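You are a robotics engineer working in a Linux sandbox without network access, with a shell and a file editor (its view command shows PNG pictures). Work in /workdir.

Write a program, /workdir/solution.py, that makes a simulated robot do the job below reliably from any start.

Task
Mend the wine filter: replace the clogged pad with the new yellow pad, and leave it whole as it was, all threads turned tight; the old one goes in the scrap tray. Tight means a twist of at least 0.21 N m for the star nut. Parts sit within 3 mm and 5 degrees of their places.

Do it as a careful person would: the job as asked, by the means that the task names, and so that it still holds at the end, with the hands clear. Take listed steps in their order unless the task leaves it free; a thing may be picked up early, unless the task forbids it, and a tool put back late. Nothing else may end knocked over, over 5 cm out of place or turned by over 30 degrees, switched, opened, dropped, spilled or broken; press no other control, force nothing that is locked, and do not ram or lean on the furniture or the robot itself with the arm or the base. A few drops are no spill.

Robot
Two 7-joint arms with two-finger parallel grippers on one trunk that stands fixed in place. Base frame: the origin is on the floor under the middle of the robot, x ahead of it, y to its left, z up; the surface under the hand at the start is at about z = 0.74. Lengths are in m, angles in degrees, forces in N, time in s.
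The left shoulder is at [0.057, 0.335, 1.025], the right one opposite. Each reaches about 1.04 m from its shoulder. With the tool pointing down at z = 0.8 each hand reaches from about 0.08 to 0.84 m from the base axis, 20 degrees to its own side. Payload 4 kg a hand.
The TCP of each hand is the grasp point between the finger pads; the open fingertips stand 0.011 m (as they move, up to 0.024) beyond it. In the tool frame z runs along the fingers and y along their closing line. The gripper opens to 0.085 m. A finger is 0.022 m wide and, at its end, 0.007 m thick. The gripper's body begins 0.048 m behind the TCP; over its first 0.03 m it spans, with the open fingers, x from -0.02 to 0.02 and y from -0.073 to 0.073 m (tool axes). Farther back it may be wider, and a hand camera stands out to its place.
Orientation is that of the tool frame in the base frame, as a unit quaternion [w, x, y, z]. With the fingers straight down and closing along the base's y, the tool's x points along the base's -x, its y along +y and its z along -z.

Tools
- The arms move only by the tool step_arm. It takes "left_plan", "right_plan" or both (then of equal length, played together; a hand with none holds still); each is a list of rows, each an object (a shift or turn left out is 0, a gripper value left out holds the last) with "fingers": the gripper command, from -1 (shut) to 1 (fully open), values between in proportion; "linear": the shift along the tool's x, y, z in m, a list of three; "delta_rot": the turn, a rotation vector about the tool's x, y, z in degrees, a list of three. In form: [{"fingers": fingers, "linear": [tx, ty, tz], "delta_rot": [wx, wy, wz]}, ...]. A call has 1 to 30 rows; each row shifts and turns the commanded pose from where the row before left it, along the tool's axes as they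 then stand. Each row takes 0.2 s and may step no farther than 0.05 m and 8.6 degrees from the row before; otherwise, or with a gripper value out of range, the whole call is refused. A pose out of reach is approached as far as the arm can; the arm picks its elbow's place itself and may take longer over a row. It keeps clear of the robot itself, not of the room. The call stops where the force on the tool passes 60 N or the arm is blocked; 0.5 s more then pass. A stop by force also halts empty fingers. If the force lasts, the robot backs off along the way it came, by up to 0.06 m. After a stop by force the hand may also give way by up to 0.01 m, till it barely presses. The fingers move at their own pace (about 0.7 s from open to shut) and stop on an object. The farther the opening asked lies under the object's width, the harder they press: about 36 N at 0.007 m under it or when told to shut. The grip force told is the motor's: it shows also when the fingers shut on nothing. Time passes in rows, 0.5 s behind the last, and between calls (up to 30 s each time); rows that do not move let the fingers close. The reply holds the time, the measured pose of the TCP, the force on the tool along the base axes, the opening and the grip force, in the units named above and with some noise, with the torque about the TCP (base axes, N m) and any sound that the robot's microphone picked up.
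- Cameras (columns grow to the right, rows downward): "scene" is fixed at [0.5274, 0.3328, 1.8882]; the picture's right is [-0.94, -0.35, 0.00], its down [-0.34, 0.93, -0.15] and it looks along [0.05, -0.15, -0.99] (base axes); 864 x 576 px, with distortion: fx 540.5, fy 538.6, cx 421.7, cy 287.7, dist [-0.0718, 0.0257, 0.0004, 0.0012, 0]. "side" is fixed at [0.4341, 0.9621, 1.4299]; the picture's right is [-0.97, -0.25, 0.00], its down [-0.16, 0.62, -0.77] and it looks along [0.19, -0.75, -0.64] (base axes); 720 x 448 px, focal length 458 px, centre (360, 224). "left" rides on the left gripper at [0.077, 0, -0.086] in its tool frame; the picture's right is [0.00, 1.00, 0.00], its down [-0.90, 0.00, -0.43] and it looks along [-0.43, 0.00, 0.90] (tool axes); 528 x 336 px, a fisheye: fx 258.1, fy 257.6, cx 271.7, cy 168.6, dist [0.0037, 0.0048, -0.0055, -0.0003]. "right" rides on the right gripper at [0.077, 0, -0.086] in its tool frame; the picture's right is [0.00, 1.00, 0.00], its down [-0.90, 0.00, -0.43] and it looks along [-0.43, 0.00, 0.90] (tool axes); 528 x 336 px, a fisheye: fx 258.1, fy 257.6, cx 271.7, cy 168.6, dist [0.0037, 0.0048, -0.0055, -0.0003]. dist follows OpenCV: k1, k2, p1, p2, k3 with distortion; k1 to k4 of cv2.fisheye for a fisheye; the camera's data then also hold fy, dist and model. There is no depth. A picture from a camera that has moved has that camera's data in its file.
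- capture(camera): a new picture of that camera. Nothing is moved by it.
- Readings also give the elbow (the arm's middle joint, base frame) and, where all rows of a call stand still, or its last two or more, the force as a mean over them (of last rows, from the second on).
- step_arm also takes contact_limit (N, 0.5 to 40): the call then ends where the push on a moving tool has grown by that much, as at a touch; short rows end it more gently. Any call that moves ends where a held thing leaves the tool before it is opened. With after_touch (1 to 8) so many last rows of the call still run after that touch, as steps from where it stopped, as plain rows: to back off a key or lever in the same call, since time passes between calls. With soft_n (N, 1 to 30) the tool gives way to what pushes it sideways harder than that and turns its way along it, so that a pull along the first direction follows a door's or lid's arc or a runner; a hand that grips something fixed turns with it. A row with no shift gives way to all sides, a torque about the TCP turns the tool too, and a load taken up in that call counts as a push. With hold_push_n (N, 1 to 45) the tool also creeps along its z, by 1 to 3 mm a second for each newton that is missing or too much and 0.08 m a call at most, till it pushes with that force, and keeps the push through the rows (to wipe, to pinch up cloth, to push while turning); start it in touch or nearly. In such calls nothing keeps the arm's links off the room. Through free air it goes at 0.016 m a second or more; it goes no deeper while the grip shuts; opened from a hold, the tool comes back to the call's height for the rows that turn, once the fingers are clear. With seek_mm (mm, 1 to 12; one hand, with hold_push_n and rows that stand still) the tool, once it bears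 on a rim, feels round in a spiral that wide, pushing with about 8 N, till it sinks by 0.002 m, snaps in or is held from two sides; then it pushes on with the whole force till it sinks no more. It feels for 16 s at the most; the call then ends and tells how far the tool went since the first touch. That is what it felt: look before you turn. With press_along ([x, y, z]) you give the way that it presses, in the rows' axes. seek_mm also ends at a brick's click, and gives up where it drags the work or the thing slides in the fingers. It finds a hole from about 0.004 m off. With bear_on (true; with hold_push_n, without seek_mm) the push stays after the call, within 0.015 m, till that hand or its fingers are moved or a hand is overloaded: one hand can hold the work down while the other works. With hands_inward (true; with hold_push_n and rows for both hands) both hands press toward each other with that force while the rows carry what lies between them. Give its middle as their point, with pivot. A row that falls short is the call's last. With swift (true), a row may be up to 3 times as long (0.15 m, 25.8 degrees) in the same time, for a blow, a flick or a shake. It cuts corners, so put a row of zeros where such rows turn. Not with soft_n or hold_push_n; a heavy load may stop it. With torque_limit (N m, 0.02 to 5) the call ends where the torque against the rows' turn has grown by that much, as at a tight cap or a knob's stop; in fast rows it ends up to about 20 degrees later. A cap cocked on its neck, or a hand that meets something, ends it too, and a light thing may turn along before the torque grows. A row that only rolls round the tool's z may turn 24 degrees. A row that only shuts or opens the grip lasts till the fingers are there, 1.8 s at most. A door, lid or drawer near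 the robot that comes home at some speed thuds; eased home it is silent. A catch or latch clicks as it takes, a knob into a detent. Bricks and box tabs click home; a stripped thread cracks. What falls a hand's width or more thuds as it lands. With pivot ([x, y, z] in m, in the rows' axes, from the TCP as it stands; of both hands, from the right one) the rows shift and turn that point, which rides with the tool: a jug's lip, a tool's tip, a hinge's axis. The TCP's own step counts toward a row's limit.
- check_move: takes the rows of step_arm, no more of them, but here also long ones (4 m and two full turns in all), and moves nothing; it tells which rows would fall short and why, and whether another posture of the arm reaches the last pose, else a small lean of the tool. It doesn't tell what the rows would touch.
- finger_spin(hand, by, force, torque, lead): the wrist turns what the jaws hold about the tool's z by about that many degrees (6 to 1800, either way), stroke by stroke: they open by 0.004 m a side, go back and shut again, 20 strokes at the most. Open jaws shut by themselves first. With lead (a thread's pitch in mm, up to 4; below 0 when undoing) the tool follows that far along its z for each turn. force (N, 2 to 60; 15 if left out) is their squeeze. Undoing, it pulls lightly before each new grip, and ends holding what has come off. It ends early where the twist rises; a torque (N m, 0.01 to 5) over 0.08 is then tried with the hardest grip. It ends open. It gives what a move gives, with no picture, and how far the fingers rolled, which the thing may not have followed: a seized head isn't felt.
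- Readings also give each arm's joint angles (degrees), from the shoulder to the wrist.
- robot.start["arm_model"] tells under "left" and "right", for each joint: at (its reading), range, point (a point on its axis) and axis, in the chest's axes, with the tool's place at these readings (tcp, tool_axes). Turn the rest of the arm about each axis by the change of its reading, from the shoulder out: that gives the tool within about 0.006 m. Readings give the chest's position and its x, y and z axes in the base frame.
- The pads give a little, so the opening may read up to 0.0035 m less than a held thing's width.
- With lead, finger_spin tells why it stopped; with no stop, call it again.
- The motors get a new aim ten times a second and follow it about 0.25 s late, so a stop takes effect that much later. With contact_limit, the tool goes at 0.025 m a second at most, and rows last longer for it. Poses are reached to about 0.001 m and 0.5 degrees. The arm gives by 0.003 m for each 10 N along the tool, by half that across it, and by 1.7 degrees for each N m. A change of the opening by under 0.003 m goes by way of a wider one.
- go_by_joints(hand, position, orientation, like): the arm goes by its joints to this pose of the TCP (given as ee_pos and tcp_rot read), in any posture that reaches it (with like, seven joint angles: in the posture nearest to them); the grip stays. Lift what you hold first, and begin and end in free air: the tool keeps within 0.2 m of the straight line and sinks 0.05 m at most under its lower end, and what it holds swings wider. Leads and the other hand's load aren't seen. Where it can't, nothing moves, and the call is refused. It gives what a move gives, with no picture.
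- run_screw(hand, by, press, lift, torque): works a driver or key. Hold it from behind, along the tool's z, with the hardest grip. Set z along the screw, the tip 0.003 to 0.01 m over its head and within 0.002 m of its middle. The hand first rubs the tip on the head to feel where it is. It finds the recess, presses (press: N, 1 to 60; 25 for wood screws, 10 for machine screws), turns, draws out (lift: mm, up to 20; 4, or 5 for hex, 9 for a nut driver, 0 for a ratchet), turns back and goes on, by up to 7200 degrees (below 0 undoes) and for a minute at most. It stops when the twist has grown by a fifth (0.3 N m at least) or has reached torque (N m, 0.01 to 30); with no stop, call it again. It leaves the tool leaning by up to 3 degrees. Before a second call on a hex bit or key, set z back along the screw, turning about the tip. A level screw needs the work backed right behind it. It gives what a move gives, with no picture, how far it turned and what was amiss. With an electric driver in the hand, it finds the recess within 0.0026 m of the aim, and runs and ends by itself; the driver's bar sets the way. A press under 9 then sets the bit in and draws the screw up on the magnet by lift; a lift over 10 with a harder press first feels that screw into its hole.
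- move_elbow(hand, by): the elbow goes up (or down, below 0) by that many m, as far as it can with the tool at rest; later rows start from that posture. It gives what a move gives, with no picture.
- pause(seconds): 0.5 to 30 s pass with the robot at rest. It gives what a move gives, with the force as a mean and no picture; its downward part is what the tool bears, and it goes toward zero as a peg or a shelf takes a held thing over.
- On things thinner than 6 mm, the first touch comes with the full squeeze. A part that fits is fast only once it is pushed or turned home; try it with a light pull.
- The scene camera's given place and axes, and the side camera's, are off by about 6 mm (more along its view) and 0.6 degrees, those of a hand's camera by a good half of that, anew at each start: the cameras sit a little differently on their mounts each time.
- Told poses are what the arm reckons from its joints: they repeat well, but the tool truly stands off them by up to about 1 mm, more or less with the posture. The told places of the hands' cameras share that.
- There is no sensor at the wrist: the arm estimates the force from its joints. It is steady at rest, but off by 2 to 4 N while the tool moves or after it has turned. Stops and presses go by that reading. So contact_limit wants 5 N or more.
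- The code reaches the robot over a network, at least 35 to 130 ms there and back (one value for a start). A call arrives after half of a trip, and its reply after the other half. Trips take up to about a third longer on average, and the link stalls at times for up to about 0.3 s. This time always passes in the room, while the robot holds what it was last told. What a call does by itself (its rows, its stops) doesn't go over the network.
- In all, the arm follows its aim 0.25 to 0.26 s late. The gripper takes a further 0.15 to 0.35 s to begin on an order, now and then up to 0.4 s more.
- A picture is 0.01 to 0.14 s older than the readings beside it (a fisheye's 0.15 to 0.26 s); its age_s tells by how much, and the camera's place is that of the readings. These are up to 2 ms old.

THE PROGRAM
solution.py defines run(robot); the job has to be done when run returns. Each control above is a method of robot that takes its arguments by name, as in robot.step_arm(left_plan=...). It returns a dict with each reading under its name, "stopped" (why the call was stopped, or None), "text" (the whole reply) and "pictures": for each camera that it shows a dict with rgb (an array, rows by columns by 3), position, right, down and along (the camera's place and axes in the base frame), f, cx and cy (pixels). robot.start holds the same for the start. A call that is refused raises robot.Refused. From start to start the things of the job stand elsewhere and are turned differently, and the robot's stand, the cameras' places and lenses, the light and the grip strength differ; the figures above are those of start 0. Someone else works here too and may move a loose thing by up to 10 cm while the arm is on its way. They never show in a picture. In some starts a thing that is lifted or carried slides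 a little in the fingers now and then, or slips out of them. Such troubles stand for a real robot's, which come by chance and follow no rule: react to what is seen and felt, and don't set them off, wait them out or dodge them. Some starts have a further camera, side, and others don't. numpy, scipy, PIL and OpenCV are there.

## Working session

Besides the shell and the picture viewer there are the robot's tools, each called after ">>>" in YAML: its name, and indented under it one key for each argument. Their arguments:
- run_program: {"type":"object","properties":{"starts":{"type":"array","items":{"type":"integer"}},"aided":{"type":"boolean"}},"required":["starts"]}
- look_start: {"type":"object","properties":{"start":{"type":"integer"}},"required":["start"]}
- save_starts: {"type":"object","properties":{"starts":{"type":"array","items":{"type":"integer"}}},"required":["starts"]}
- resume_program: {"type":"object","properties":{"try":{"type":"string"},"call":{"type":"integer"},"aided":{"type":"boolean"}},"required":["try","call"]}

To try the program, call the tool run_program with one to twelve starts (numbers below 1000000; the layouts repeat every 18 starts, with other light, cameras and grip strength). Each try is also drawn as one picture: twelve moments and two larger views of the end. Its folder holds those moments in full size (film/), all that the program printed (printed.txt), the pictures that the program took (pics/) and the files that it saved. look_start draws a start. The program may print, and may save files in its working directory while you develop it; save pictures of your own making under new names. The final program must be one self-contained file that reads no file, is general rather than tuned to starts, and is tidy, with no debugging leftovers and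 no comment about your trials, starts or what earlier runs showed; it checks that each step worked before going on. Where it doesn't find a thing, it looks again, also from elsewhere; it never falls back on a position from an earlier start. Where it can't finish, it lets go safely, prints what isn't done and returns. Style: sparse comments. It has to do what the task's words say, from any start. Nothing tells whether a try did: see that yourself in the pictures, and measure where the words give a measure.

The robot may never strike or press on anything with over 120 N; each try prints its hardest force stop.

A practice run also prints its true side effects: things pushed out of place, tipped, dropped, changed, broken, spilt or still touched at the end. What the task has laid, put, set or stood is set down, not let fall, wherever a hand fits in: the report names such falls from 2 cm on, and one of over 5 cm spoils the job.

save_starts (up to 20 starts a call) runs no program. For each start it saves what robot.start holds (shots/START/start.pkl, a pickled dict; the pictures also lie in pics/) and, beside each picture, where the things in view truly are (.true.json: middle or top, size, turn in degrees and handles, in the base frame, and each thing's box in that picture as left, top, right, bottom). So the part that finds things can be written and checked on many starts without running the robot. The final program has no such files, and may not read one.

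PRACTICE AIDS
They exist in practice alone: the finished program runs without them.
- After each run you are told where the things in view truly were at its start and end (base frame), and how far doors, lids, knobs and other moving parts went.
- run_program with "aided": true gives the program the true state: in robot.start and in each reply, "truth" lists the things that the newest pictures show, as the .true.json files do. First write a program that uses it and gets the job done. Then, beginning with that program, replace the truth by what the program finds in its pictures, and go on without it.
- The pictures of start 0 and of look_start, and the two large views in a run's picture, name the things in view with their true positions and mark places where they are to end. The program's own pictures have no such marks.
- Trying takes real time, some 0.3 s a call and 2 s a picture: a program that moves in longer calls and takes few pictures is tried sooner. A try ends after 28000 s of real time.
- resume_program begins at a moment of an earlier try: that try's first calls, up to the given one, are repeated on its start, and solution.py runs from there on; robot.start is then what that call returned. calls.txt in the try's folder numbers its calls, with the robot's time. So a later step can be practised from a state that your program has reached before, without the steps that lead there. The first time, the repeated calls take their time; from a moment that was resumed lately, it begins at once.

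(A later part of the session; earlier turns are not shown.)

```bash
cd /workdir; cat dev/task.py | sed -n 1,480p
```

```text
# ---------------------------------------------------------------- the hand

class Trouble(Exception):
    """The job cannot go on."""


class Slipped(Exception):
    """The held part has left its place in the fingers."""


def tool_at(x, y, z, heading):
    return flat(x, y, z, heading) @ DOWN


def raised(pose, height):
    return shift(z=height) @ pose


def levelled(pose, z):
    return flat(*pose[:2, 3], z, yaw_of(pose))


def heading_of(tool):
    """The tool's yaw, counted within the range that the wrist turns through."""
    return (yaw_of(tool @ DOWN) + 20) % 360 - 20


def stretch(tool):
    """How far the wrist stands from the shoulder."""
    return np.linalg.norm(place(tool, [0, 0, -HAND_LENGTH]) - SHOULDER)


def overreach(tool, margin=0.0):
    return max(0, stretch(tool) - REACH + margin, LEAST_REACH + margin - stretch(tool))


def within_reach(tool):
    """The pose, shifted toward or away from the shoulder as far as the elbow needs."""
    outward = (place(tool, [0, 0, -HAND_LENGTH]) - SHOULDER)[:2]
    step = shift(*outward / np.linalg.norm(outward) * (-0.004 if stretch(tool) > REACH else 0.004))
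    while overreach(tool):
        tool = step @ tool
    return tool


def gap(a, b):
    return np.linalg.norm(a[:2, 3] - b[:2, 3])


def hand_points(opening):
    """Points on the fingers, the gripper's body, the wrist and the camera, in the tool's axes."""
    inner, tip = opening / 2, fingertip(opening)
    levels = [(0.011, inner + 0.007, tip), (0.011, inner + 0.009, tip - 0.018), (0.016, inner + 0.03, tip - 0.04),
              (0.02, 0.073, -0.048), (0.045, 0.045, -0.1), (0.05, 0.05, -0.15), (0.055, 0.055, -0.21)]
    points = [(a * x, b * y, z) for x, y, z in levels for a in (-1, 0, 1) for b in (-1, 1)]
    points += [(a * x, 0, z) for x, _, z in levels[3:] for a in (-1, 1)]
    return np.array(points + [(x, y, z) for x, z in ((0.06, -0.093), (0.095, -0.077), (0.11, -0.11)) for y in (-0.025, 0.025)])


class Hand:
    """One arm. `aim` is the commanded pose, `pose` the measured one."""

    def __init__(self, robot, side, reading):
        self.robot, self.side = robot, side
        self.note(reading)
        self.aim = self.pose

    def note(self, reply):
        w, x, y, z = reply[f"{self.side}_tcp_rot"]
        self.pose = shift(*reply[f"{self.side}_ee_pos"])
        self.pose[:3, :3] = Rotation.from_quat([x, y, z, w]).as_matrix()
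        self.opening = reply[f"{self.side}_grip_width"]
        self.force = np.array(reply[f"{self.side}_force"])
        self.wrist = reply[f"{self.side}_joint angles"][6]
        self.text = reply.get("text", "")
        self.stopped = reply.get("stopped") or ""

    def plan(self, steps):
        rows = [{"linear": [float(v) for v in s[:3]], "delta_rot": [float(v) for v in s[3:]]} for s in steps]
        return {f"{self.side}_plan": rows}

    def play(self, steps, opening=None, **options):
        """Run shifts and turns in the tool's axes. True if they ran to their end."""
        for first in range(0, len(steps), 30):
            plan, start = self.plan(steps[first:first + 30]), self.aim
            if opening is not None:
                plan[f"{self.side}_plan"][0]["fingers"] = 2 * opening / MAX_OPENING - 1
            self.note(self.robot.step_arm(**plan, **options))
            for step in steps[first:first + 30]:
                self.aim = self.aim @ nudge(step)
            if "row's line" in self.stopped:
                way = self.aim[:3, 3] - start[:3, 3]
                self.aim = shift(*(way * (way @ (self.pose - self.aim)[:3, 3]) / (way @ way + 1e-12))) @ self.aim
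            elif self.stopped or "out of reach" in self.text:
                self.aim = self.pose
            else:
                continue
            return False
        return True

    def route(self, waypoints, pace=0.04):
        here, steps = self.aim, []
        middle = 135 - self.wrist
        heading = middle + wrap(heading_of(here) - middle)
        for target in waypoints:
            goal = heading + wrap(heading_of(target) - heading)
            if abs(goal - heading) > 10:
                goal = heading_of(target)
            ends = [np.r_[pose[:3, 3], between(turn(z=yaw), pose @ DOWN)[3:], yaw]
                    for pose, yaw in ((here, heading), (target, goal))]
            change = ends[1] - ends[0]
            count = int(max(np.linalg.norm(change[:3]) / pace, np.abs(change[3:]).sum() / 8.4)) + 1
            for values in np.linspace(*ends, count + 1)[1:]:
                pose = flat(*values[:3], values[6]) @ turn(*values[3:6]) @ DOWN
                steps.append(between(here, pose))
                here = pose
            heading = goal
        return steps

    def move(self, *waypoints, pace=0.04, **options):
        return self.play(self.route(waypoints, pace), **options)

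    def settle(self, target, **options):
        """Move, then take up what the joints' friction has left over. True if the tool is there."""
        for _ in range(3):
            self.move(target, **options)
            options = {}
            error = between(target, self.pose)
            if np.linalg.norm(error[:2]) < 0.0007 and abs(error[2]) < 0.0015 and np.abs(error[3:]).max() < 0.4:
                break
            self.aim = self.aim @ nudge(0.6 * between(self.aim, self.pose))
        return np.linalg.norm(error[:3]) < 0.0025 and np.abs(error[3:]).max() < 1.5

    def lower(self, target, pace=0.005):
        """Go on until something is touched, trying twice as the force reading is rough. Returns the way left."""
        for limit in (6, 7, 8):
            before = self.pose
            done = self.move(target, pace=pace, contact_limit=limit)
            left = np.linalg.norm(between(self.pose, target)[:3])
            if done or left < 0.005 or np.linalg.norm(between(before, self.pose)[:3]) < 0.0015:
                break
        return 0 if done else left

    def slide(self, depth, pace=0.02, **options):
        count = int(abs(depth) / pace) + 1
        return self.play([[0, 0, depth / count, 0, 0, 0]] * count, **options)

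    def roll(self, angle, depth=0.0, about=(0, 0)):
        count = int(abs(angle) / 24) + 1
        step = shift(*about, depth / count) @ turn(z=angle / count) @ np.linalg.inv(shift(*about))
        return self.play([np.r_[step[:3, 3], 0, 0, angle / count]] * count)

    def grip(self, opening):
        self.play([np.zeros(6)], opening=opening)

    def take_posture(self, target, joints):
        x, y, z, w = Rotation.from_matrix(target[:3, :3]).as_quat().tolist()
        self.note(self.robot.go_by_joints(hand=self.side, position=target[:3, 3].tolist(), orientation=[w, x, y, z],
                                          like=joints))
        self.aim = self.pose

    def rest(self):
        self.note(self.robot.pause(seconds=0.5))


# ---------------------------------------------------------------- the table and what is on it

PLAY, SLIDE = 0.014, 0.04
STATIONS = [(0.58, 0.15, 180), (0.6, 0.47, 180), (0.55, -0.13, 170), (0.43, -0.1, 170), (0.43, 0.2, 180),
            (0.43, 0.5, 180), (0.68, 0.3, 180), (0.45, 0.05, 90), (0.5, 0.35, 250)]


class Bench:
    """Knows where the things are, looks for them and moves them about."""

    def __init__(self, robot):
        self.robot = robot
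        self.hand = Hand(robot, "left", robot.start)
        picture = robot.start["pictures"]["left"]
        self.on_tool = np.linalg.inv(self.hand.pose) @ camera_pose(picture)
        self.mount = np.zeros(6)
        self.first_view = View(picture, self.on_tool, self.mount, self.hand.opening)
        self.where = {}
        self.stack = {CLOGGED, PLATE, WHITE, HEAD, *NUTS}
        self.held, self.in_hand, self.girth = None, None, 0
        self.doubt = 0  # how much lower than in_hand tells the held part may hang
        self.lost, self.view = None, self.first_view
        self.taken_from = {}
        self.failed = []  # tool poses at which the part now sought could not be taken
        self.flats = dict.fromkeys(NUTS, 0)

    # -------- room

    @staticmethod
    def on_filter(part, base):
        return base @ shift(part.stud if part.small else 0, 0, part.seat)

    def things(self, but=()):
        poses = dict(self.where)
        if BASE in poses:
            poses.update({part: self.on_filter(part, poses[BASE]) for part in self.stack})
        return [(shape, pose) for shape, pose in poses.items() if shape is not self.held and shape not in but]

    def clearance(self, points, but=()):
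        """The least distance of these points from any known thing, or from the back of the work area."""
        least = min(0.05, WORK_AREA[1, 0] - np.max(points[:, 0] - 0.4 * (points[:, 2] - TABLE)))
        for shape, pose in self.things(but):
            local = place(np.linalg.inv(pose), points)
            local[:, :2] = np.abs(local[:, :2])
            for box in shape.boxes:
                beyond = local - box
                depth = np.minimum(beyond.max(axis=1), 0)
                least = min(least, np.min(np.linalg.norm(beyond.clip(0), axis=1) + depth))
        return least

    def support(self, pose, but):
        """The height of the surface under a small thing."""
        height = TABLE
        for shape, other in self.things(but):
            local = np.abs(place(np.linalg.inv(other), pose[:3, 3]))
            for x, y, top in shape.boxes[:1 if shape in (BOARD, TRAY, BASE) else 2]:
                if local[0] < x and local[1] < y and not shape.small:
                    height = max(height, other[2, 3] + (TRAY_FLOOR if shape is TRAY else top))
        return height

    def awkwardness(self, tool, heading=110, part=None, width=None):
        """How badly a tool pose suits the arm, and the fingers if they are to take a part there."""
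        cost = abs(heading_of(tool) - heading) / 4000 + 0.2 * (abs(heading_of(tool) - 160) > 140) + 5 * overreach(tool, 0.01)
        if part is not None:
            points = place(tool, hand_points((width or part.width) + PLAY)[6 * (part in self.stack):])
            room = min(self.clearance(points, [part]), points[:, 2].min() - TABLE + 0.007)
            cost += 20 * max(0, 0.004 - room) + 10 * (overreach(tool) > 0.01) + 0.3 * self.failures(tool)
        return cost

    def failures(self, tool):
        return sum(np.all(np.abs(between(tool, other)) < [0.01] * 3 + [10] * 3) for other in self.failed)

    def facing(self, pose, hold, period=180, heading=110, part=None):
        """Of a symmetric thing's equal poses, the one that suits the arm best for this hold."""
        twins = [pose @ turn(z=angle) for angle in range(0, 360, period)]
        return min(twins, key=lambda twin: self.awkwardness(twin @ hold, heading, part))

    def free_spots(self, part, wish):
        """Bare places on the table for a part that lies like `wish`, the nearest first."""
        def box(shape, pose, margin):
            size = 2 * np.abs(shape.outline).max(axis=0) + 2 * margin
            return tuple(1000 * pose[:2, 3]), tuple(1000 * size), yaw_of(pose)

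        taken = [box(shape, pose, 0.03 if shape.small or shape is BASE else 0.005) for shape, pose in self.things([part])]
        front = WORK_AREA[0, 0] + 0.04 + np.abs(place(turn(z=yaw_of(wish)), part.rim(0))[:, 0]).max()
        spots = [flat(x, y, TABLE, yaw_of(wish)) for x in np.arange(front, 0.64, 0.01) for y in np.arange(-0.2, 0.6, 0.01)]
        for spot in sorted(spots, key=lambda spot: gap(spot, wish)):
            mine = box(part, spot, 0.022)
            if not any(cv2.rotatedRectangleIntersection(mine, other)[0] for other in taken):
                yield spot

    def free_rails(self, part):
        """The places on the board's rails for a clean pad, whose ears are easy to take there."""
        for side in (1, -1) if part in (WHITE, YELLOW) and BOARD in self.where else ():
            rails = self.facing(self.where[BOARD] @ shift(0, side * 0.06, RAIL_TOP), part.hold)
            if stretch(rails @ part.hold) < REACH and self.clearance(place(rails, part.rim(0)), [part, BOARD]) > 0.004:
                yield rails

    # -------- looking

    def look(self):
        """A picture from where the hand is. It also tells how the held part lies in the fingers."""
        self.hand.rest()
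        self.check_grip()
        picture = self.robot.capture(camera="left")["pictures"]["left"]
        view = View(picture, self.on_tool, self.mount, self.hand.opening, self.first_view.table_tint)
        if self.held:
            self.refit(view)
            view = view.without([(self.held, view.tool @ self.in_hand)])
        self.view = view
        return view

    def check_grip(self):
        hand, part = self.hand, self.held
        if part and hand.opening < self.girth - 0.0065:
            hand.grip(0)
            self.girth, self.doubt = hand.opening, SLIDE
            if hand.opening < 0.003:
                self.where[part] = levelled(hand.pose @ self.in_hand, TABLE)
                self.lost, self.held = part, None
            raise Slipped(f"the {part.name} has slipped")

    def refit(self, view):
        part, fits = self.held, []
        slides = (0, 0.005, 0.012, 0.02, 0.03, 0.04) if part is HEAD else (0, 0.005)
        spread = [0.0006, 0.0006, 0.003, 1, 1, 1] if part.small else [0.005, 0.005, 0.004, 3, 3, 3]
        for swing, slide in itertools.product((0, 6, -6, 14, -14, 25, -25), slides):
            change = shift(z=0.015) @ turn(y=swing) @ shift(z=slide - 0.015)
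            fits.append(Fit(part, view, view.tool @ change @ self.in_hand, spread))
            if fits[-1].good and fits[-1].share > 0.85:
                break
        fit = max(fits, key=lambda f: f.good * f.count * f.share)
        self.doubt = 0 if fit.good else SLIDE
        if fit.good:
            self.in_hand = np.linalg.inv(view.tool) @ fit.pose

    def sits_well(self):
        part = self.held
        error = between(part.hold, np.linalg.inv(self.in_hand))
        aside, swing = (0.003, 3) if part.small else (0.008, 5 if part is HEAD else 15)
        return (not self.doubt and np.abs(error[:2]).max() < aside and abs(error[2]) < 0.008
                and np.linalg.norm(error[3:5]) < swing)

    def fit(self, shape, view, guess, spread, **options):
        if shape is BASE:
            view = view.without([(part, self.on_filter(part, guess)) for part in self.stack])
        return Fit(shape, view, guess, spread, **options)

    def postures(self, shape, view, guess):
        """Fits of the ways in which a thing may have come to lie at about this place."""
        lying = LYING if self.mount.any() else LEVEL
        if shape.small:
            guess = levelled(guess, self.support(guess, NUTS))
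            upright, inverted, toppled, leaning = (
                [Fit(shape, view, spot @ turn(z=yaw) @ rest, lying, reaches=(9, 6, 4, 2))
                 for spot in (centred(shape, view, guess), guess @ turn(z=15)) for yaw in range(0, period, 30)]
                for rest, period in ((Nut.UPRIGHT, 60), (Nut.UPSIDE_DOWN, 60), (Nut.ON_SIDE, 360), (Nut.LEANING, 360)))
            return toppled + leaning + ([fit for fit in inverted if bore_contrast(view, fit.pose) > 0.1] or upright)
        if not isinstance(shape, Part):
            first = self.fit(shape, view, guess, lying, reaches=(14, 8, 5))
            return [self.fit(shape, view, first.pose, lying)]
        fits = [Fit(shape, view, guess, LOOSE, reaches=(12, 8, 5, 3, 2))]
        for x, y in ((0, 15), (0, -15), (15, 0), (-15, 0)) * int(fits[0].share < 0.8):
            fits.append(Fit(shape, view, guess @ turn(x, y), LOOSE, reaches=(12, 8, 5, 3, 2)))
        return fits

    def spot(self, shape, view, near=None, share=0):
        """The pose of a thing in a view, or None. It is sought where it last was, then all round."""
        fits = []
        if shape.small:
            view = view.without([(thing, pose) for thing, pose in self.things([shape])
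                                 if thing is TRAY or thing.small and thing in self.stack])
        if near is not None:
            loose = not shape.small and tilt_of(near) > 1
            fits.append(self.fit(shape, view, near, LOOSE if loose else LYING if self.mount.any() else LEVEL))
            unmoved = shape.small and tilt_of(near) < 5 and gap(fits[0].pose, near) < 0.003
            if fits[0].good and (fits[0].share > 0.8 or unmoved or shape in self.stack) and shape is not self.lost:
                return fits[0].pose
            if shape in self.stack:
                return None
        height = view.pose[2, 3] - TABLE
        centre = place(view.pose, [0, 0, 0.9 * height])
        levels = (0, shape.seat) if shape.small else (RAIL_TOP, 0, 0.05) if isinstance(shape, Part) else (0,)
        guesses = [guess for z in levels for guess in search(shape, view, shift(*centre[:2], TABLE + z), 0.1 + height,
                                                             count=6 if shape.small else 2)
                   if not (shape.small and z and self.support(guess, NUTS) == TABLE)]
        guesses += [shift(*place(near, [0, 0, 0.013])[:2])] if shape.small and near is not None else []
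        for guess in guesses:
            if self.plausible(shape, view, guess):
                fits += self.postures(shape, view, guess)
        fits = [f for f in fits if f.good and f.share > share and f.visible > 0.3 and self.plausible(shape, view, f.pose)]
        if not fits:
            return None
        pose = max(fits, key=lambda f: f.share ** 2 * f.visible + 0.04 * (tilt_of(f.pose) < 5)).pose
        return self.rested(shape, view, pose) if isinstance(shape, Part) and not shape.small else pose

    def plausible(self, shape, view, pose):
        """On the table, in sight, and not another thing that looks alike."""
        if shape.small:
            sight = np.linspace(place(pose, [0, 0, 0.013]) + [0, 0, 0.013], view.pose[:3, 3], 40)
            if self.clearance(sight, [shape]) < -0.003:
                return False
        alike = NUTS + [HEAD] if shape.small else [HEAD, WHITE] if shape in (HEAD, WHITE) else []
        others = [other for thing, other in self.things([shape]) if thing in alike and (shape.small or thing not in self.stack)]
        return (np.all((WORK_AREA[0] < pose[:2, 3]) & (pose[:2, 3] < WORK_AREA[1]))
                and all(gap(pose, other) > 0.022 for other in others))

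    def rested(self, shape, view, pose):
        """The pose put on the surface that bears the part, where it lies flat."""
        if tilt_of(pose) < 4:
            heights = TABLE + np.array([0, TRAY_FLOOR, BOARD.top, RAIL_TOP])
            height = heights[np.abs(heights - pose[2, 3]).argmin()]
            fit = Fit(shape, view, levelled(pose, height))
            if abs(height - pose[2, 3]) < 0.006 and fit.good:
                return fit.pose
        return pose

    def survey(self, shape):
        """Look round the table for a thing. A poor match counts only if no view shows a good one."""
        last = self.where.pop(shape, shift(0.58, 0.15))
        nearby = [(np.clip(last[0, 3], 0.4, 0.68), last[1, 3], np.clip(heading_of(self.hand.aim), 60, 240))]
        views = []

        def sightings():
            for x, y, heading in nearby + sorted(STATIONS, key=lambda s: gap(shift(*s[:2]), last)):
                self.travel(tool_at(x, y, 0.99, heading))
                views.append(self.look())
                yield self.spot(shape, views[-1], share=0.85 if shape.small else 0.75)
            yield from (self.spot(shape, view, share=share) for share in (0.7, 0) for view in views)

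        for pose in sightings():
            if pose is not None:
                self.where[shape] = pose if shape.small else nearest_twin(pose, last)
                return self.where[shape]
        raise Trouble(f"the {shape.name} cannot be found")

    def locate(self, shape, stand):
        """Look at a thing from the tool pose `stand(its pose)`, until it is seen where it is expected."""
        if shape is self.lost:
            self.survey(shape)
        for _ in range(6):
            if shape not in self.where:
                self.survey(shape)
            expected = self.where[shape]
            self.travel(stand(expected))
            pose = self.spot(shape, self.look(), expected)
            if pose is None:
                pose = self.survey(shape)
            self.where[shape] = nearest_twin(pose, expected) if not shape.small else pose
            if gap(pose, expected) < 0.015:
                self.lost = None if shape is self.lost else self.lost
                return self.where[shape]
        raise Trouble(f"the {shape.name} cannot be made out")

    def over_filter(self, base):
        return self.facing(levelled(base, TABLE), DOWN, heading=heading_of(self.hand.aim)) @ shift(z=0.21) @ DOWN

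    def over_board(self, board):
        return self.facing(board, DOWN, heading=90) @ shift(0.03, 0, 0.22) @ DOWN

    def beside_tray(self, tray):
        return tool_at(tray[0, 3] - 0.05, tray[1, 3] + (0.32 if self.held else 0.18), TABLE + 0.24, 180)

    # -------- moving

    def way_to(self, target):
        """Waypoints that lead over the top of what is on the table, with room for a held part to sag."""
        hand = self.hand
        points, sag = hand_points(hand.opening), 0
        if self.held:
            points = np.r_[points, place(shift(z=self.doubt) @ self.in_hand, np.r_[self.held.rim(0)[::3], [[0, 0, 0]]])]
            sag = 0.01 + 0.3 * self.held.hold[0, 3]
        margin = min(0.012, *(self.clearance(place(pose, points)) for pose in (hand.aim, target))) - 0.002

        def clear(waypoints):
            poses = itertools.accumulate(map(nudge, hand.route(waypoints, pace=0.015)), np.matmul)
            return all(self.clearance(place(hand.aim @ pose, points)) >= margin for pose in poses)

        corners = [hand.aim, target]
        turning = np.abs(between(*corners)[3:]).max() > 35
        if turning:
            corners[1:1] = [tool_at(*pose[:3, 3], heading_of(pose)) for pose in corners if tilt_of(pose) < 170]
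        near = gap(hand.aim, target) < 0.05 and not turning
        for floor in [0] * near + list(TABLE + np.arange(0.09 + sag, 0.18, 0.012)):
            lifts = [max(0, floor - place(pose, points)[:, 2].min()) for pose in corners]
            waypoints = [within_reach(raised(pose, lift)) for pose, lift in zip(corners, lifts)] + [target]
            if clear(waypoints):
                break
        return waypoints

    def travel(self, target, **options):
        """True if the hand has got there, or as near as it reaches."""
        target = within_reach(target)
        for _ in range(3):
            arrived = self.hand.move(*self.way_to(target), **options)
            self.check_grip()
            if arrived or np.linalg.norm(between(self.hand.pose, target)[:3]) < 0.005:
                return True
        return False

    def take(self, part, pose, tool, width=None):
        """Close the fingers on a part at this tool pose and lift it clear. False if that has failed."""
        hand = self.hand
        width = width or part.width
        opening = width + PLAY
        above = tool @ shift(z=-0.045 if part is HEAD else -0.03)
        self.failed.append(tool)
        if not self.travel(above, opening=opening):
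            return False
        if hand.settle(above) and hand.lower(tool) < 0.006:
            if hand.stopped:
                hand.move(raised(hand.aim, 0.0015))
            hand.grip(0)
```

```bash
cd /workdir; sed -n 480,989p dev/task.py
```

```text
            hand.grip(0)
            if abs(hand.opening - width) < (0.011 if part.small else 0.007):
                self.held, self.in_hand, self.girth = part, np.linalg.inv(hand.pose) @ pose, hand.opening
                if part in self.stack:
                    self.stack.remove(part)
                    self.taken_from.setdefault(part, pose)
                lift = 0.025
                if gap(pose, self.where.get(BASE, pose)) < part.radius + STUD_X:
                    lift = max(lift, TABLE + STUD_TOP + 0.012 - place(pose, part.rim(0))[:, 2].min())
                hand.move(raised(hand.aim, lift), pace=0.008)
                self.look()
                return True
            hand.grip(opening)
        hand.move(above)
        return False

    def grasps(self, part, pose):
        """The ways to take a part as it lies: the tool's pose, the part's width there, and a penalty."""
        if part.small:
            body = place(pose, np.vstack(part.bodies))
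            height = body[:, 2].min() + (part.hold[2, 3] if tilt_of(pose) < 45 else 0.027)
            first = yaw_of(pose) if abs(pose[2, 2]) > 0.5 else np.degrees(np.arctan2(pose[1, 2], pose[0, 2]))
            for heading in first + np.arange(0, 360, 15):
                local = place(turn(z=-heading), body)
                middle = place(turn(z=heading), (local.min(axis=0) + local.max(axis=0)) / 2)
                yield tool_at(*middle[:2], height, heading), np.ptp(local[:, 1]) - 0.0015, 30 * np.ptp(local[:, 1])
            return
        for twin in (pose, pose @ turn(z=180)):
            tool = twin @ part.hold
            yield tool, part.width, 0
            if tilt_of(pose) > 8:
                # A leaning part can also be taken with the hand more upright.
                down, tips = -tool[2, :3], shift(z=0.019)
                pitch, roll = np.degrees(np.arctan2(down[0], down[2])), np.degrees(np.arcsin(-down[1]))
                for back, limit in itertools.product((0, 0.015 * (part is not HEAD)), (0, 15)):
                    upright = shift(x=back) @ tips @ turn(y=pitch) @ turn(x=np.clip(roll, -limit, limit))
                    yield tool @ upright @ np.linalg.inv(tips), part.width, 0.02 + back + limit / 500

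    def best_grasp(self, part, pose, side=None):
        def cost(grasp):
            tool, width, penalty = grasp
            other_end = side is not None and abs(wrap(heading_of(tool) - heading_of(side @ part.hold))) > 90
            return self.awkwardness(tool, 110, part, width) + penalty + 0.25 * other_end

        return min(self.grasps(part, pose), key=cost)[:2]

    def pick(self, part, side=None):
        """Take a part, if possible by the same end as if it lay at the pose `side`."""
        def stand(pose):
            tool = self.best_grasp(part, pose, side)[0]
            tool = tool_at(*tool[:3, 3], heading_of(tool))
            return raised(tool, 0.06) if part.small else raised(tool, 0.085) @ shift(x=0.025)

        self.failed = []
        for _ in range(12 if part.small else 7):
            if part in self.stack:
                seat = self.on_filter(part, self.where[BASE])
                self.travel(stand(seat))
                pose = self.spot(part, self.look(), seat)
                if pose is None:
                    self.seated(part)
                    continue
            else:
                pose = self.locate(part, stand)
            tool, width = self.best_grasp(part, pose, side)
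            if part.small and tilt_of(pose) > 45:
                self.turn_over(part, pose)
            elif self.take(part, nearest_twin(pose, tool @ np.linalg.inv(part.hold), part.period), tool, width):
                self.failed = []
                return
        raise Trouble(f"the {part.name} cannot be picked up")

    def seated(self, part):
        """Measure the filter from above, and tell whether a part lies in its place there."""
        self.stack.add(part)
        self.where[part] = seat = self.on_filter(part, self.locate(BASE, self.over_filter))
        fit = Fit(part, self.view, seat, LOOSE)
        error = np.abs(between(seat, fit.pose))
        if fit.good and error[:2].max() < 0.004 and error[2] < 0.005 and error[3:].max() < 3:
            return True
        self.stack.remove(part)
        self.lost = part
        return False

    def release(self):
        part = self.held
        self.where[part] = self.hand.pose @ self.in_hand
        self.hand.grip(self.hand.opening + 0.013)
        self.held = None
        self.hand.slide(-0.045)

    def set_down(self, goal):
        """Lay the held part at a pose."""
        part = self.held
        if not self.travel(raised(goal, 0.03 + self.doubt) @ np.linalg.inv(self.in_hand)):
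            raise Trouble(f"the {part.name} cannot be carried to its place")
        self.look()
        tool = goal @ np.linalg.inv(self.in_hand)
        left = self.hand.lower(raised(tool, -0.003))
        self.check_grip()
        if left > 0.008 and not self.hand.stopped:
            raise Trouble(f"the {part.name} cannot be laid down")
        if left > 0.012 or self.doubt:
            self.lost = part
        self.release()
        self.where[part] = shift(*(self.where[part] - goal)[:2, 3]) @ goal

    def turn_over(self, nut, pose):
        """Give a toppled nut a quarter turn: take it with the hand leaning one way, leave it leaning the other."""
        def grasp(pose, heading, lean):
            knob = place(pose, [0, 0, Nut.KNOB_MIDDLE])
            depth = min(0.013, knob[2] - self.support(pose, NUTS) - 0.0015) * np.sqrt(0.5)
            corner = shift(np.sign(lean) * (0.011 - depth), 0, depth - fingertip(0.03))
            return tool_at(*knob, heading) @ turn(y=lean) @ corner

        def roomy(tool):
            wrist = place(tool, [0, 0, -HAND_LENGTH])
            return (not overreach(tool, 0.03) and wrist[0] > 0.24 and 20 < heading_of(tool) < 280 and not self.failures(tool)
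                    and min(self.clearance(place(tool @ shift(z=z), hand_points(0.046)), [nut]) for z in (0, -0.04)) > 0.004)

        def turns(pose):
            """Grasps of the nut, each with the pose that the quarter turn leaves it in."""
            if tilt_of(pose) > 135:
                options = [(yaw_of(pose) + k, lean) for k in range(0, 360, 60) for lean in (45, -45)]
            else:
                yaw = np.degrees(np.arctan2(pose[1, 2], pose[0, 2]))
                options = [(yaw, 45), (yaw + 180, -45)]
            for heading, lean in options:
                tool = grasp(pose, heading, lean)
                knob = tool_at(*place(pose, [0, 0, Nut.KNOB_MIDDLE]), heading)
                turned = knob @ turn(y=-np.sign(lean) * min(tilt_of(pose), 90)) @ np.linalg.inv(knob) @ pose
                height = TABLE + (0.0145 if tilt_of(pose) > 135 else 0)
                yield tool, raised(turned, height - turned[2, 3])

        def landing(tool, pose, turned):
            spots = [shift(*turned[:2, 3])] * int(self.support(turned, NUTS) == TABLE)
            for spot in spots + list(itertools.islice(self.free_spots(nut, shift(*pose[:2, 3])), 0, 600, 12)):
                for yaw in (0, 45, -45, 90, -90, 135, -135, 180):
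                    goal = spot @ turn(z=yaw) @ shift(*-turned[:2, 3]) @ turned
                    if roomy(goal @ np.linalg.inv(pose) @ tool):
                        return goal

        for tool, turned in turns(pose):
            goal = landing(tool, pose, turned) if roomy(tool) else None
            if goal is not None:
                if self.take(nut, pose, tool, 0.032):
                    self.set_down(goal)
                return
        # No room for the leaning hand: carry the nut, as it lies, to where there is.
        tool, width = self.best_grasp(nut, pose)
        on_table = raised(pose, TABLE - self.support(pose, NUTS))
        for spot in itertools.islice(self.free_spots(nut, shift(*pose[:2, 3])), 0, None, 8):
            for yaw in range(0, 360, 30):
                goal = shift(*spot[:2, 3]) @ turn(z=yaw) @ shift(*-pose[:2, 3]) @ on_table
                if roomy(goal @ np.linalg.inv(pose) @ tool) and any(
                        roomy(leaning) and roomy(turned @ np.linalg.inv(goal) @ leaning) for leaning, turned in turns(goal)):
                    if self.take(nut, pose, tool, width):
                        self.set_down(goal)
                    return
        raise Trouble(f"there is no room to stand the {nut.name} up")

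    def put_aside(self, part, goal, side=None):
        """Take a part, if it is not yet held, and lay it at the pose that `goal()` gives."""
        if self.held is not part:
            self.pick(part, None if part is self.lost else side)
        self.set_down(goal())

    def park(self, part):
        def on_table():
            here = self.hand.aim @ self.in_hand
            wish = flat(here[0, 3] - 0.03, here[1, 3], TABLE, yaw_of(here) if part.small else 90)
            for spot in self.free_spots(part, wish):
                spot = self.facing(spot, part.hold, part.period, part=part)
                tool = spot @ part.hold
                if stretch(tool) < REACH - 0.02 and self.clearance(place(tool, hand_points(0.06)), [part]) > 0.012:
                    yield spot

        def goal():
            choices = [on_table(), self.free_rails(part)]
            for spot in itertools.chain(*(choices if self.doubt else choices[::-1])):
                return spot
            raise Trouble(f"there is no room for the {part.name}")

        self.put_aside(part, goal, side=next(self.free_rails(part), None))


# ---------------------------------------------------------------- the job

STROKE = 300
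THREAD = 2175  # degrees from where a nut's thread takes to where the nut bears
NUT_OPEN, NUT_FIRM, NUT_LIGHT = 0.041, 0.02, 0.024
POSTURE = [-15, 19, -35, 82, 11, 84, 70]
DITHER = np.r_[np.zeros((2, 3)), ring(0.0012, 0, [0, 180, 90, 270]), ring(0.0022, 0, range(45, 405, 60))]


class Job(Bench):
    def get_ready(self):
        right = Hand(self.robot, "right", self.robot.start)
        right.move(tool_at(0.36, -0.52, 1.08, 0))
        self.hand.take_posture(tool_at(0.45, 0.28, 1.1, 90), POSTURE)
        self.take_stock([BASE])
        self.measure_filter()
        self.take_stock([TRAY, BOARD, YELLOW])
        self.locate(TRAY, self.beside_tray)
        self.find_yellow_pad()

    def measure_filter(self):
        for _ in range(3):
            base = self.facing(levelled(self.locate(BASE, self.over_filter), TABLE), DOWN, heading=90)
            views = []
            for angle, height, x, y in ((0, 0.19, -0.03, 0.02), (-70, 0.175, -0.04, 0), (90, 0.175, -0.04, -0.02),
                                        (170, 0.19, -0.03, 0)):
                self.travel(base @ flat(0, 0, height, angle) @ DOWN @ shift(x, y))
                views.append(self.look())
            mount, base, scatter = calibrate(views, [self.postures(BASE, view, base)[0].pose for view in views])
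            fits = [self.fit(BASE, view, base, LYING) for view in views]
            if scatter < 0.4 and all(fit.share > 0.6 and gap(fit.pose, base) < 0.002 for fit in fits):
                self.mount, self.where[BASE] = mount, base
                self.first_view.remount(mount)
                return
        raise Trouble("the filter cannot be measured")

    def take_stock(self, shapes):
        for shape in shapes:
            pose = self.spot(shape, self.first_view)
            if pose is not None:
                self.where[shape] = pose

    def find_yellow_pad(self):
        self.locate(BOARD, self.over_board)
        pad = self.spot(YELLOW, self.view, self.where.get(YELLOW))
        self.where[YELLOW] = pad if pad is not None else self.locate(YELLOW, self.over_board)

    def over_stud(self, nut, base, height, heading):
        return tool_at(*self.on_filter(nut, base)[:2, 3], TABLE + height, heading)

    def grasp_on_stud(self, nut, heading, squeeze, wind_up=False):
        """Close the fingers on the flats of a nut that is screwed on. Returns the filter's pose."""
        hand = self.hand
        level = nut.seat + nut.hold[2, 3]
        for _ in range(4):
            base = self.locate(BASE, self.over_filter)
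            square = heading + wrap(yaw_of(base) + self.flats[nut] - heading, 60)
            if not self.travel(self.over_stud(nut, base, level + 0.04, square), opening=0.045):
                continue
            if wind_up:
                square -= 60 * ((170 - hand.wrist) // 70)
                hand.roll(heading_of(hand.aim) - square)
            hand.settle(self.over_stud(nut, base, level + 0.03, square))
            if hand.lower(self.over_stud(nut, base, level, square)) < 0.004:
                hand.settle(self.over_stud(nut, base, level, square))
                hand.grip(squeeze)
                if hand.opening > nut.width - 0.002:
                    return base
                hand.grip(0.045)
            hand.slide(-0.04)
        raise Trouble(f"the fingers do not get round the {nut.name}")

    def unscrew(self, nut):
        hand = self.hand
        self.grasp_on_stud(nut, 80, NUT_FIRM, wind_up=True)
        level = nut.seat + nut.hold[2, 3]
        for turned in range(STROKE, 13 * STROKE, STROKE):
            rise = PITCH * STROKE / 360 * (turned < THREAD + STROKE)
            hand.roll(-STROKE, -rise)
            level += rise
            if turned > THREAD and self.pulls_off():
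                break
            hand.grip(NUT_OPEN)
            hand.roll(STROKE, hand.pose[2, 3] - TABLE - level)
            hand.grip(NUT_FIRM)
        else:
            raise Trouble(f"the {nut.name} does not come off")
        self.held, self.in_hand, self.girth = nut, np.linalg.inv(nut.hold), nut.width
        self.stack.discard(nut)
        hand.slide(-0.008, pace=0.006)
        self.look()

    def pulls_off(self):
        """Pull lightly on the nut in the fingers. If its thread holds it, go back."""
        hand, start = self.hand, self.hand.pose
        hand.slide(-0.01, pace=0.001, contact_limit=7)
        if hand.pose[2, 3] - start[2, 3] > 0.005:
            return True
        hand.move(raised(hand.aim, start[2, 3] - hand.aim[2, 3]))
        return False

    def take_nut_off(self, nut):
        if nut in self.stack:
            self.unscrew(nut)
        self.park(nut)

    def park_white_pad(self):
        if not self.held:
            self.find_yellow_pad()
        self.park(WHITE)

    def scrap_clogged_pad(self):
        def goal():
            tray = self.facing(self.locate(TRAY, self.beside_tray), CLOGGED.hold)
            spots = [tray @ shift(x, y, TRAY_FLOOR) for x in (0, 0.008) for y in (0, -0.01, 0.01)]
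            return min(spots, key=lambda spot: max(REACH - 0.01, stretch(spot @ CLOGGED.hold)))

        for _ in range(3):
            self.put_aside(CLOGGED, goal)
            pad = self.locate(CLOGGED, self.beside_tray)
            rim = place(np.linalg.inv(self.locate(TRAY, self.beside_tray)) @ pad, CLOGGED.rim(0))
            if np.all(np.abs(rim) < TRAY.boxes[0]):
                return
        raise Trouble("the clogged pad does not go into the tray")

    def bring(self, part, stand):
        """Carry a part to the filter and return the filter's pose. A part that has slid is laid down and taken anew."""
        for last_try in (False, False, True):
            if self.held is not part:
                self.pick(part, self.where.get(part) if part in self.taken_from and part is not self.lost else None)
            if last_try or self.sits_well():
                measured = self.where[BASE]
                change = np.abs(between(measured, self.locate(BASE, stand)))
                # Past a large part the filter is seen less exactly: that view counts only if the filter has moved.
                if not part.small and change[:2].max() < 0.0035 and change[5] < 1.6:
                    self.where[BASE] = measured
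                if last_try or self.sits_well():
                    return self.where[BASE]
            self.park(part)

    def fit_on_studs(self, part):
        hand = self.hand

        def tool_for(base, height):
            pose = self.facing(base, part.hold, heading=heading_of(hand.aim))
            if part in self.taken_from and gap(base, self.taken_from[part]) < 0.02:
                pose = nearest_twin(base, self.taken_from[part])
            return pose @ shift(z=height) @ np.linalg.inv(self.in_hand)

        def stand(base):
            """The held part hides what is right under it."""
            tool = tool_for(base, STUD_TOP + 0.015)
            if part is HEAD:
                return tool @ shift(x=-0.01)
            return min((tool @ shift(0.02, y) for y in (0.085, -0.085)), key=stretch)

        for offset in DITHER:
            base = self.bring(part, stand) @ shift(*offset)
            if not self.travel(tool_for(base, STUD_TOP + 0.013)):
                continue
            hand.settle(tool_for(base, STUD_TOP + 0.004))
            hand.move(raised(hand.aim, -0.013), pace=0.003, contact_limit=7)
            self.look()
            pose = hand.pose @ self.in_hand
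            holes = [[STUD_X, 0, 0], [-STUD_X, 0, 0]]
            on_studs = np.abs(np.abs(place(np.linalg.inv(base) @ pose, holes)[:, :2]) - [STUD_X, 0]).max() < 0.005
            if not on_studs or place(pose, holes)[:, 2].max() > TABLE + STUD_TOP - 0.004:
                hand.move(raised(hand.aim, 0.025), pace=0.008)
                continue
            hand.lower(raised(hand.aim, TABLE + part.seat - 0.002 - pose[2, 3]))
            self.release()
            if self.seated(part):
                return
        raise Trouble(f"the {part.name} does not go onto the studs")

    def fit_yellow_pad(self):
        if not self.held:
            self.locate(BASE, self.over_filter)
        self.fit_on_studs(YELLOW)

    def start_thread(self, nut):
        """Set a nut on its stud and give it a first stroke, until the thread holds it. Returns the filter's pose."""
        hand = self.hand

        def tool_for(height, heading):
            return self.over_stud(nut, shift(*offset) @ base, height, heading) @ shift(*-self.in_hand[:3, 3])

        for offset in DITHER:
            base = self.bring(nut, self.over_filter)
            if not self.travel(tool_for(STUD_TOP + 0.012, 250)):
                continue
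            hand.roll(-160 - hand.wrist)
            self.look()
            heading = heading_of(hand.aim)
            hand.settle(tool_for(STUD_TOP + 0.004, heading))
            hand.lower(tool_for(STUD_TOP - 0.007, heading), pace=0.002)
            self.check_grip()
            if (hand.pose @ self.in_hand)[2, 3] < TABLE + STUD_TOP - 0.001:
                hand.roll(STROKE, PITCH * STROKE / 360, about=self.in_hand[:2, 3])
                if not self.pulls_off():
                    self.held = None
                    self.stack.add(nut)
                    return base
            hand.slide(-0.015)
        raise Trouble(f"the thread of the {nut.name} does not take")

    def screw_on(self, nut):
        """Run a nut down till it is about to bear."""
        hand = self.hand
        base = self.start_thread(nut)
        turned = STROKE
        while turned + 60 < THREAD:
            stroke = min(STROKE, (THREAD - turned) // 60 * 60)
            level = nut.seat + nut.hold[2, 3] + PITCH * (THREAD - turned) / 360
            hand.grip(NUT_OPEN)
            hand.move(self.over_stud(nut, base, level, heading_of(hand.aim)))
            hand.roll(-stroke)
            hand.grip(NUT_LIGHT)
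            if hand.opening < nut.width - 0.002:
                raise Trouble(f"the {nut.name} has left its stud")
            hand.roll(stroke, PITCH * stroke / 360)
            turned += stroke
        self.leave_nut(nut, base)

    def leave_nut(self, nut, base, lag=0):
        self.flats[nut] = heading_of(self.hand.aim) + lag - yaw_of(base)
        self.hand.grip(0.045)
        self.hand.slide(-0.04)

    def tighten(self, nut):
        """Turn a nut until its corners prise the lightly shut fingers apart, which takes some 0.5 N m.

        Returns how far the hand has turned, or None if the nut is still loose.
        """
        hand = self.hand
        base = self.grasp_on_stud(nut, 180, NUT_LIGHT)
        least = hand.opening
        for turned in range(6, 366, 6):
            hand.roll(6)
            least = min(least, hand.opening)
            if least < nut.width + 0.0015 and hand.opening > least + 0.0009:
                break
            if turned % 120 == 0:
                hand.grip(NUT_OPEN)
                hand.roll(-120)
                hand.grip(NUT_LIGHT)
        else:
            turned = None
        self.leave_nut(nut, base, lag=4)
        return turned

    def tighten_nuts(self):
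        """In turn, until tightening one has left the other tight."""
        before = None
        for nut in NUTS[::-1] * 5:
            turned = self.tighten(nut)
            if before and turned and turned <= 18:
                return
            before = turned
        raise Trouble("the nuts do not get tight")

    def inspect(self):
        base = self.locate(BASE, self.over_filter)
        view = self.look()
        for part in (HEAD, *NUTS):
            seat = self.on_filter(part, base) @ turn(z=self.flats.get(part, 0))
            fit = Fit(part, view, seat)
            if not fit.good or gap(fit.pose, seat) > 0.003:
                raise Trouble(f"the {part.name} is not seen in its place")

    def withdraw(self):
        """Lay down what is still held, and take the hand out of the way."""
        hand = self.hand
        if self.held:
            with contextlib.suppress(Trouble, Slipped):
                self.park(self.held)
        if self.held:
            hand.lower(raised(hand.aim, TABLE - hand.aim[2, 3]))
            self.held = None
        hand.grip(min(hand.opening + 0.013, MAX_OPENING))
        hand.move(raised(hand.aim, max(0, TABLE + 0.2 - hand.aim[2, 3])))
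        self.travel(tool_at(0.45, 0.31, 1.08, heading_of(hand.aim)))

    def steps(self):
        return [
            ("measure the filter", self.get_ready),
            ("take off the first nut", lambda: self.take_nut_off(NUTS[0])),
            ("take off the second nut", lambda: self.take_nut_off(NUTS[1])),
            ("take off the head", lambda: self.park(HEAD)),
            ("take off the white pad", self.park_white_pad),
            ("take off the red plate", lambda: self.park(PLATE)),
            ("put the clogged pad in the scrap tray", self.scrap_clogged_pad),
            ("fit the yellow pad", self.fit_yellow_pad),
            ("fit the red plate", lambda: self.fit_on_studs(PLATE)),
            ("fit the white pad", lambda: self.fit_on_studs(WHITE)),
            ("fit the head", lambda: self.fit_on_studs(HEAD)),
            ("screw on the first nut", lambda: self.screw_on(NUTS[0])),
            ("screw on the second nut", lambda: self.screw_on(NUTS[1])),
            ("tighten the nuts", self.tighten_nuts),
            ("check the filter", self.inspect),
        ]

    def carry_out(self, step):
        for _ in range(8):
            try:
                if self.held:
                    self.look()
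                return step()
            except Slipped as slip:
                print(f"Starting the step again: {slip}.")
        raise Trouble("the part keeps slipping")


def run(robot):
    job = Job(robot)
    steps = job.steps()
    try:
        while steps:
            job.carry_out(steps[0][1])
            del steps[0]
        print("The filter is mended.")
    except (Trouble, robot.Refused) as trouble:
        print(f"Stopped, as {trouble}. Not done: {'; '.join(name for name, _ in steps)}.")
    job.withdraw()
```

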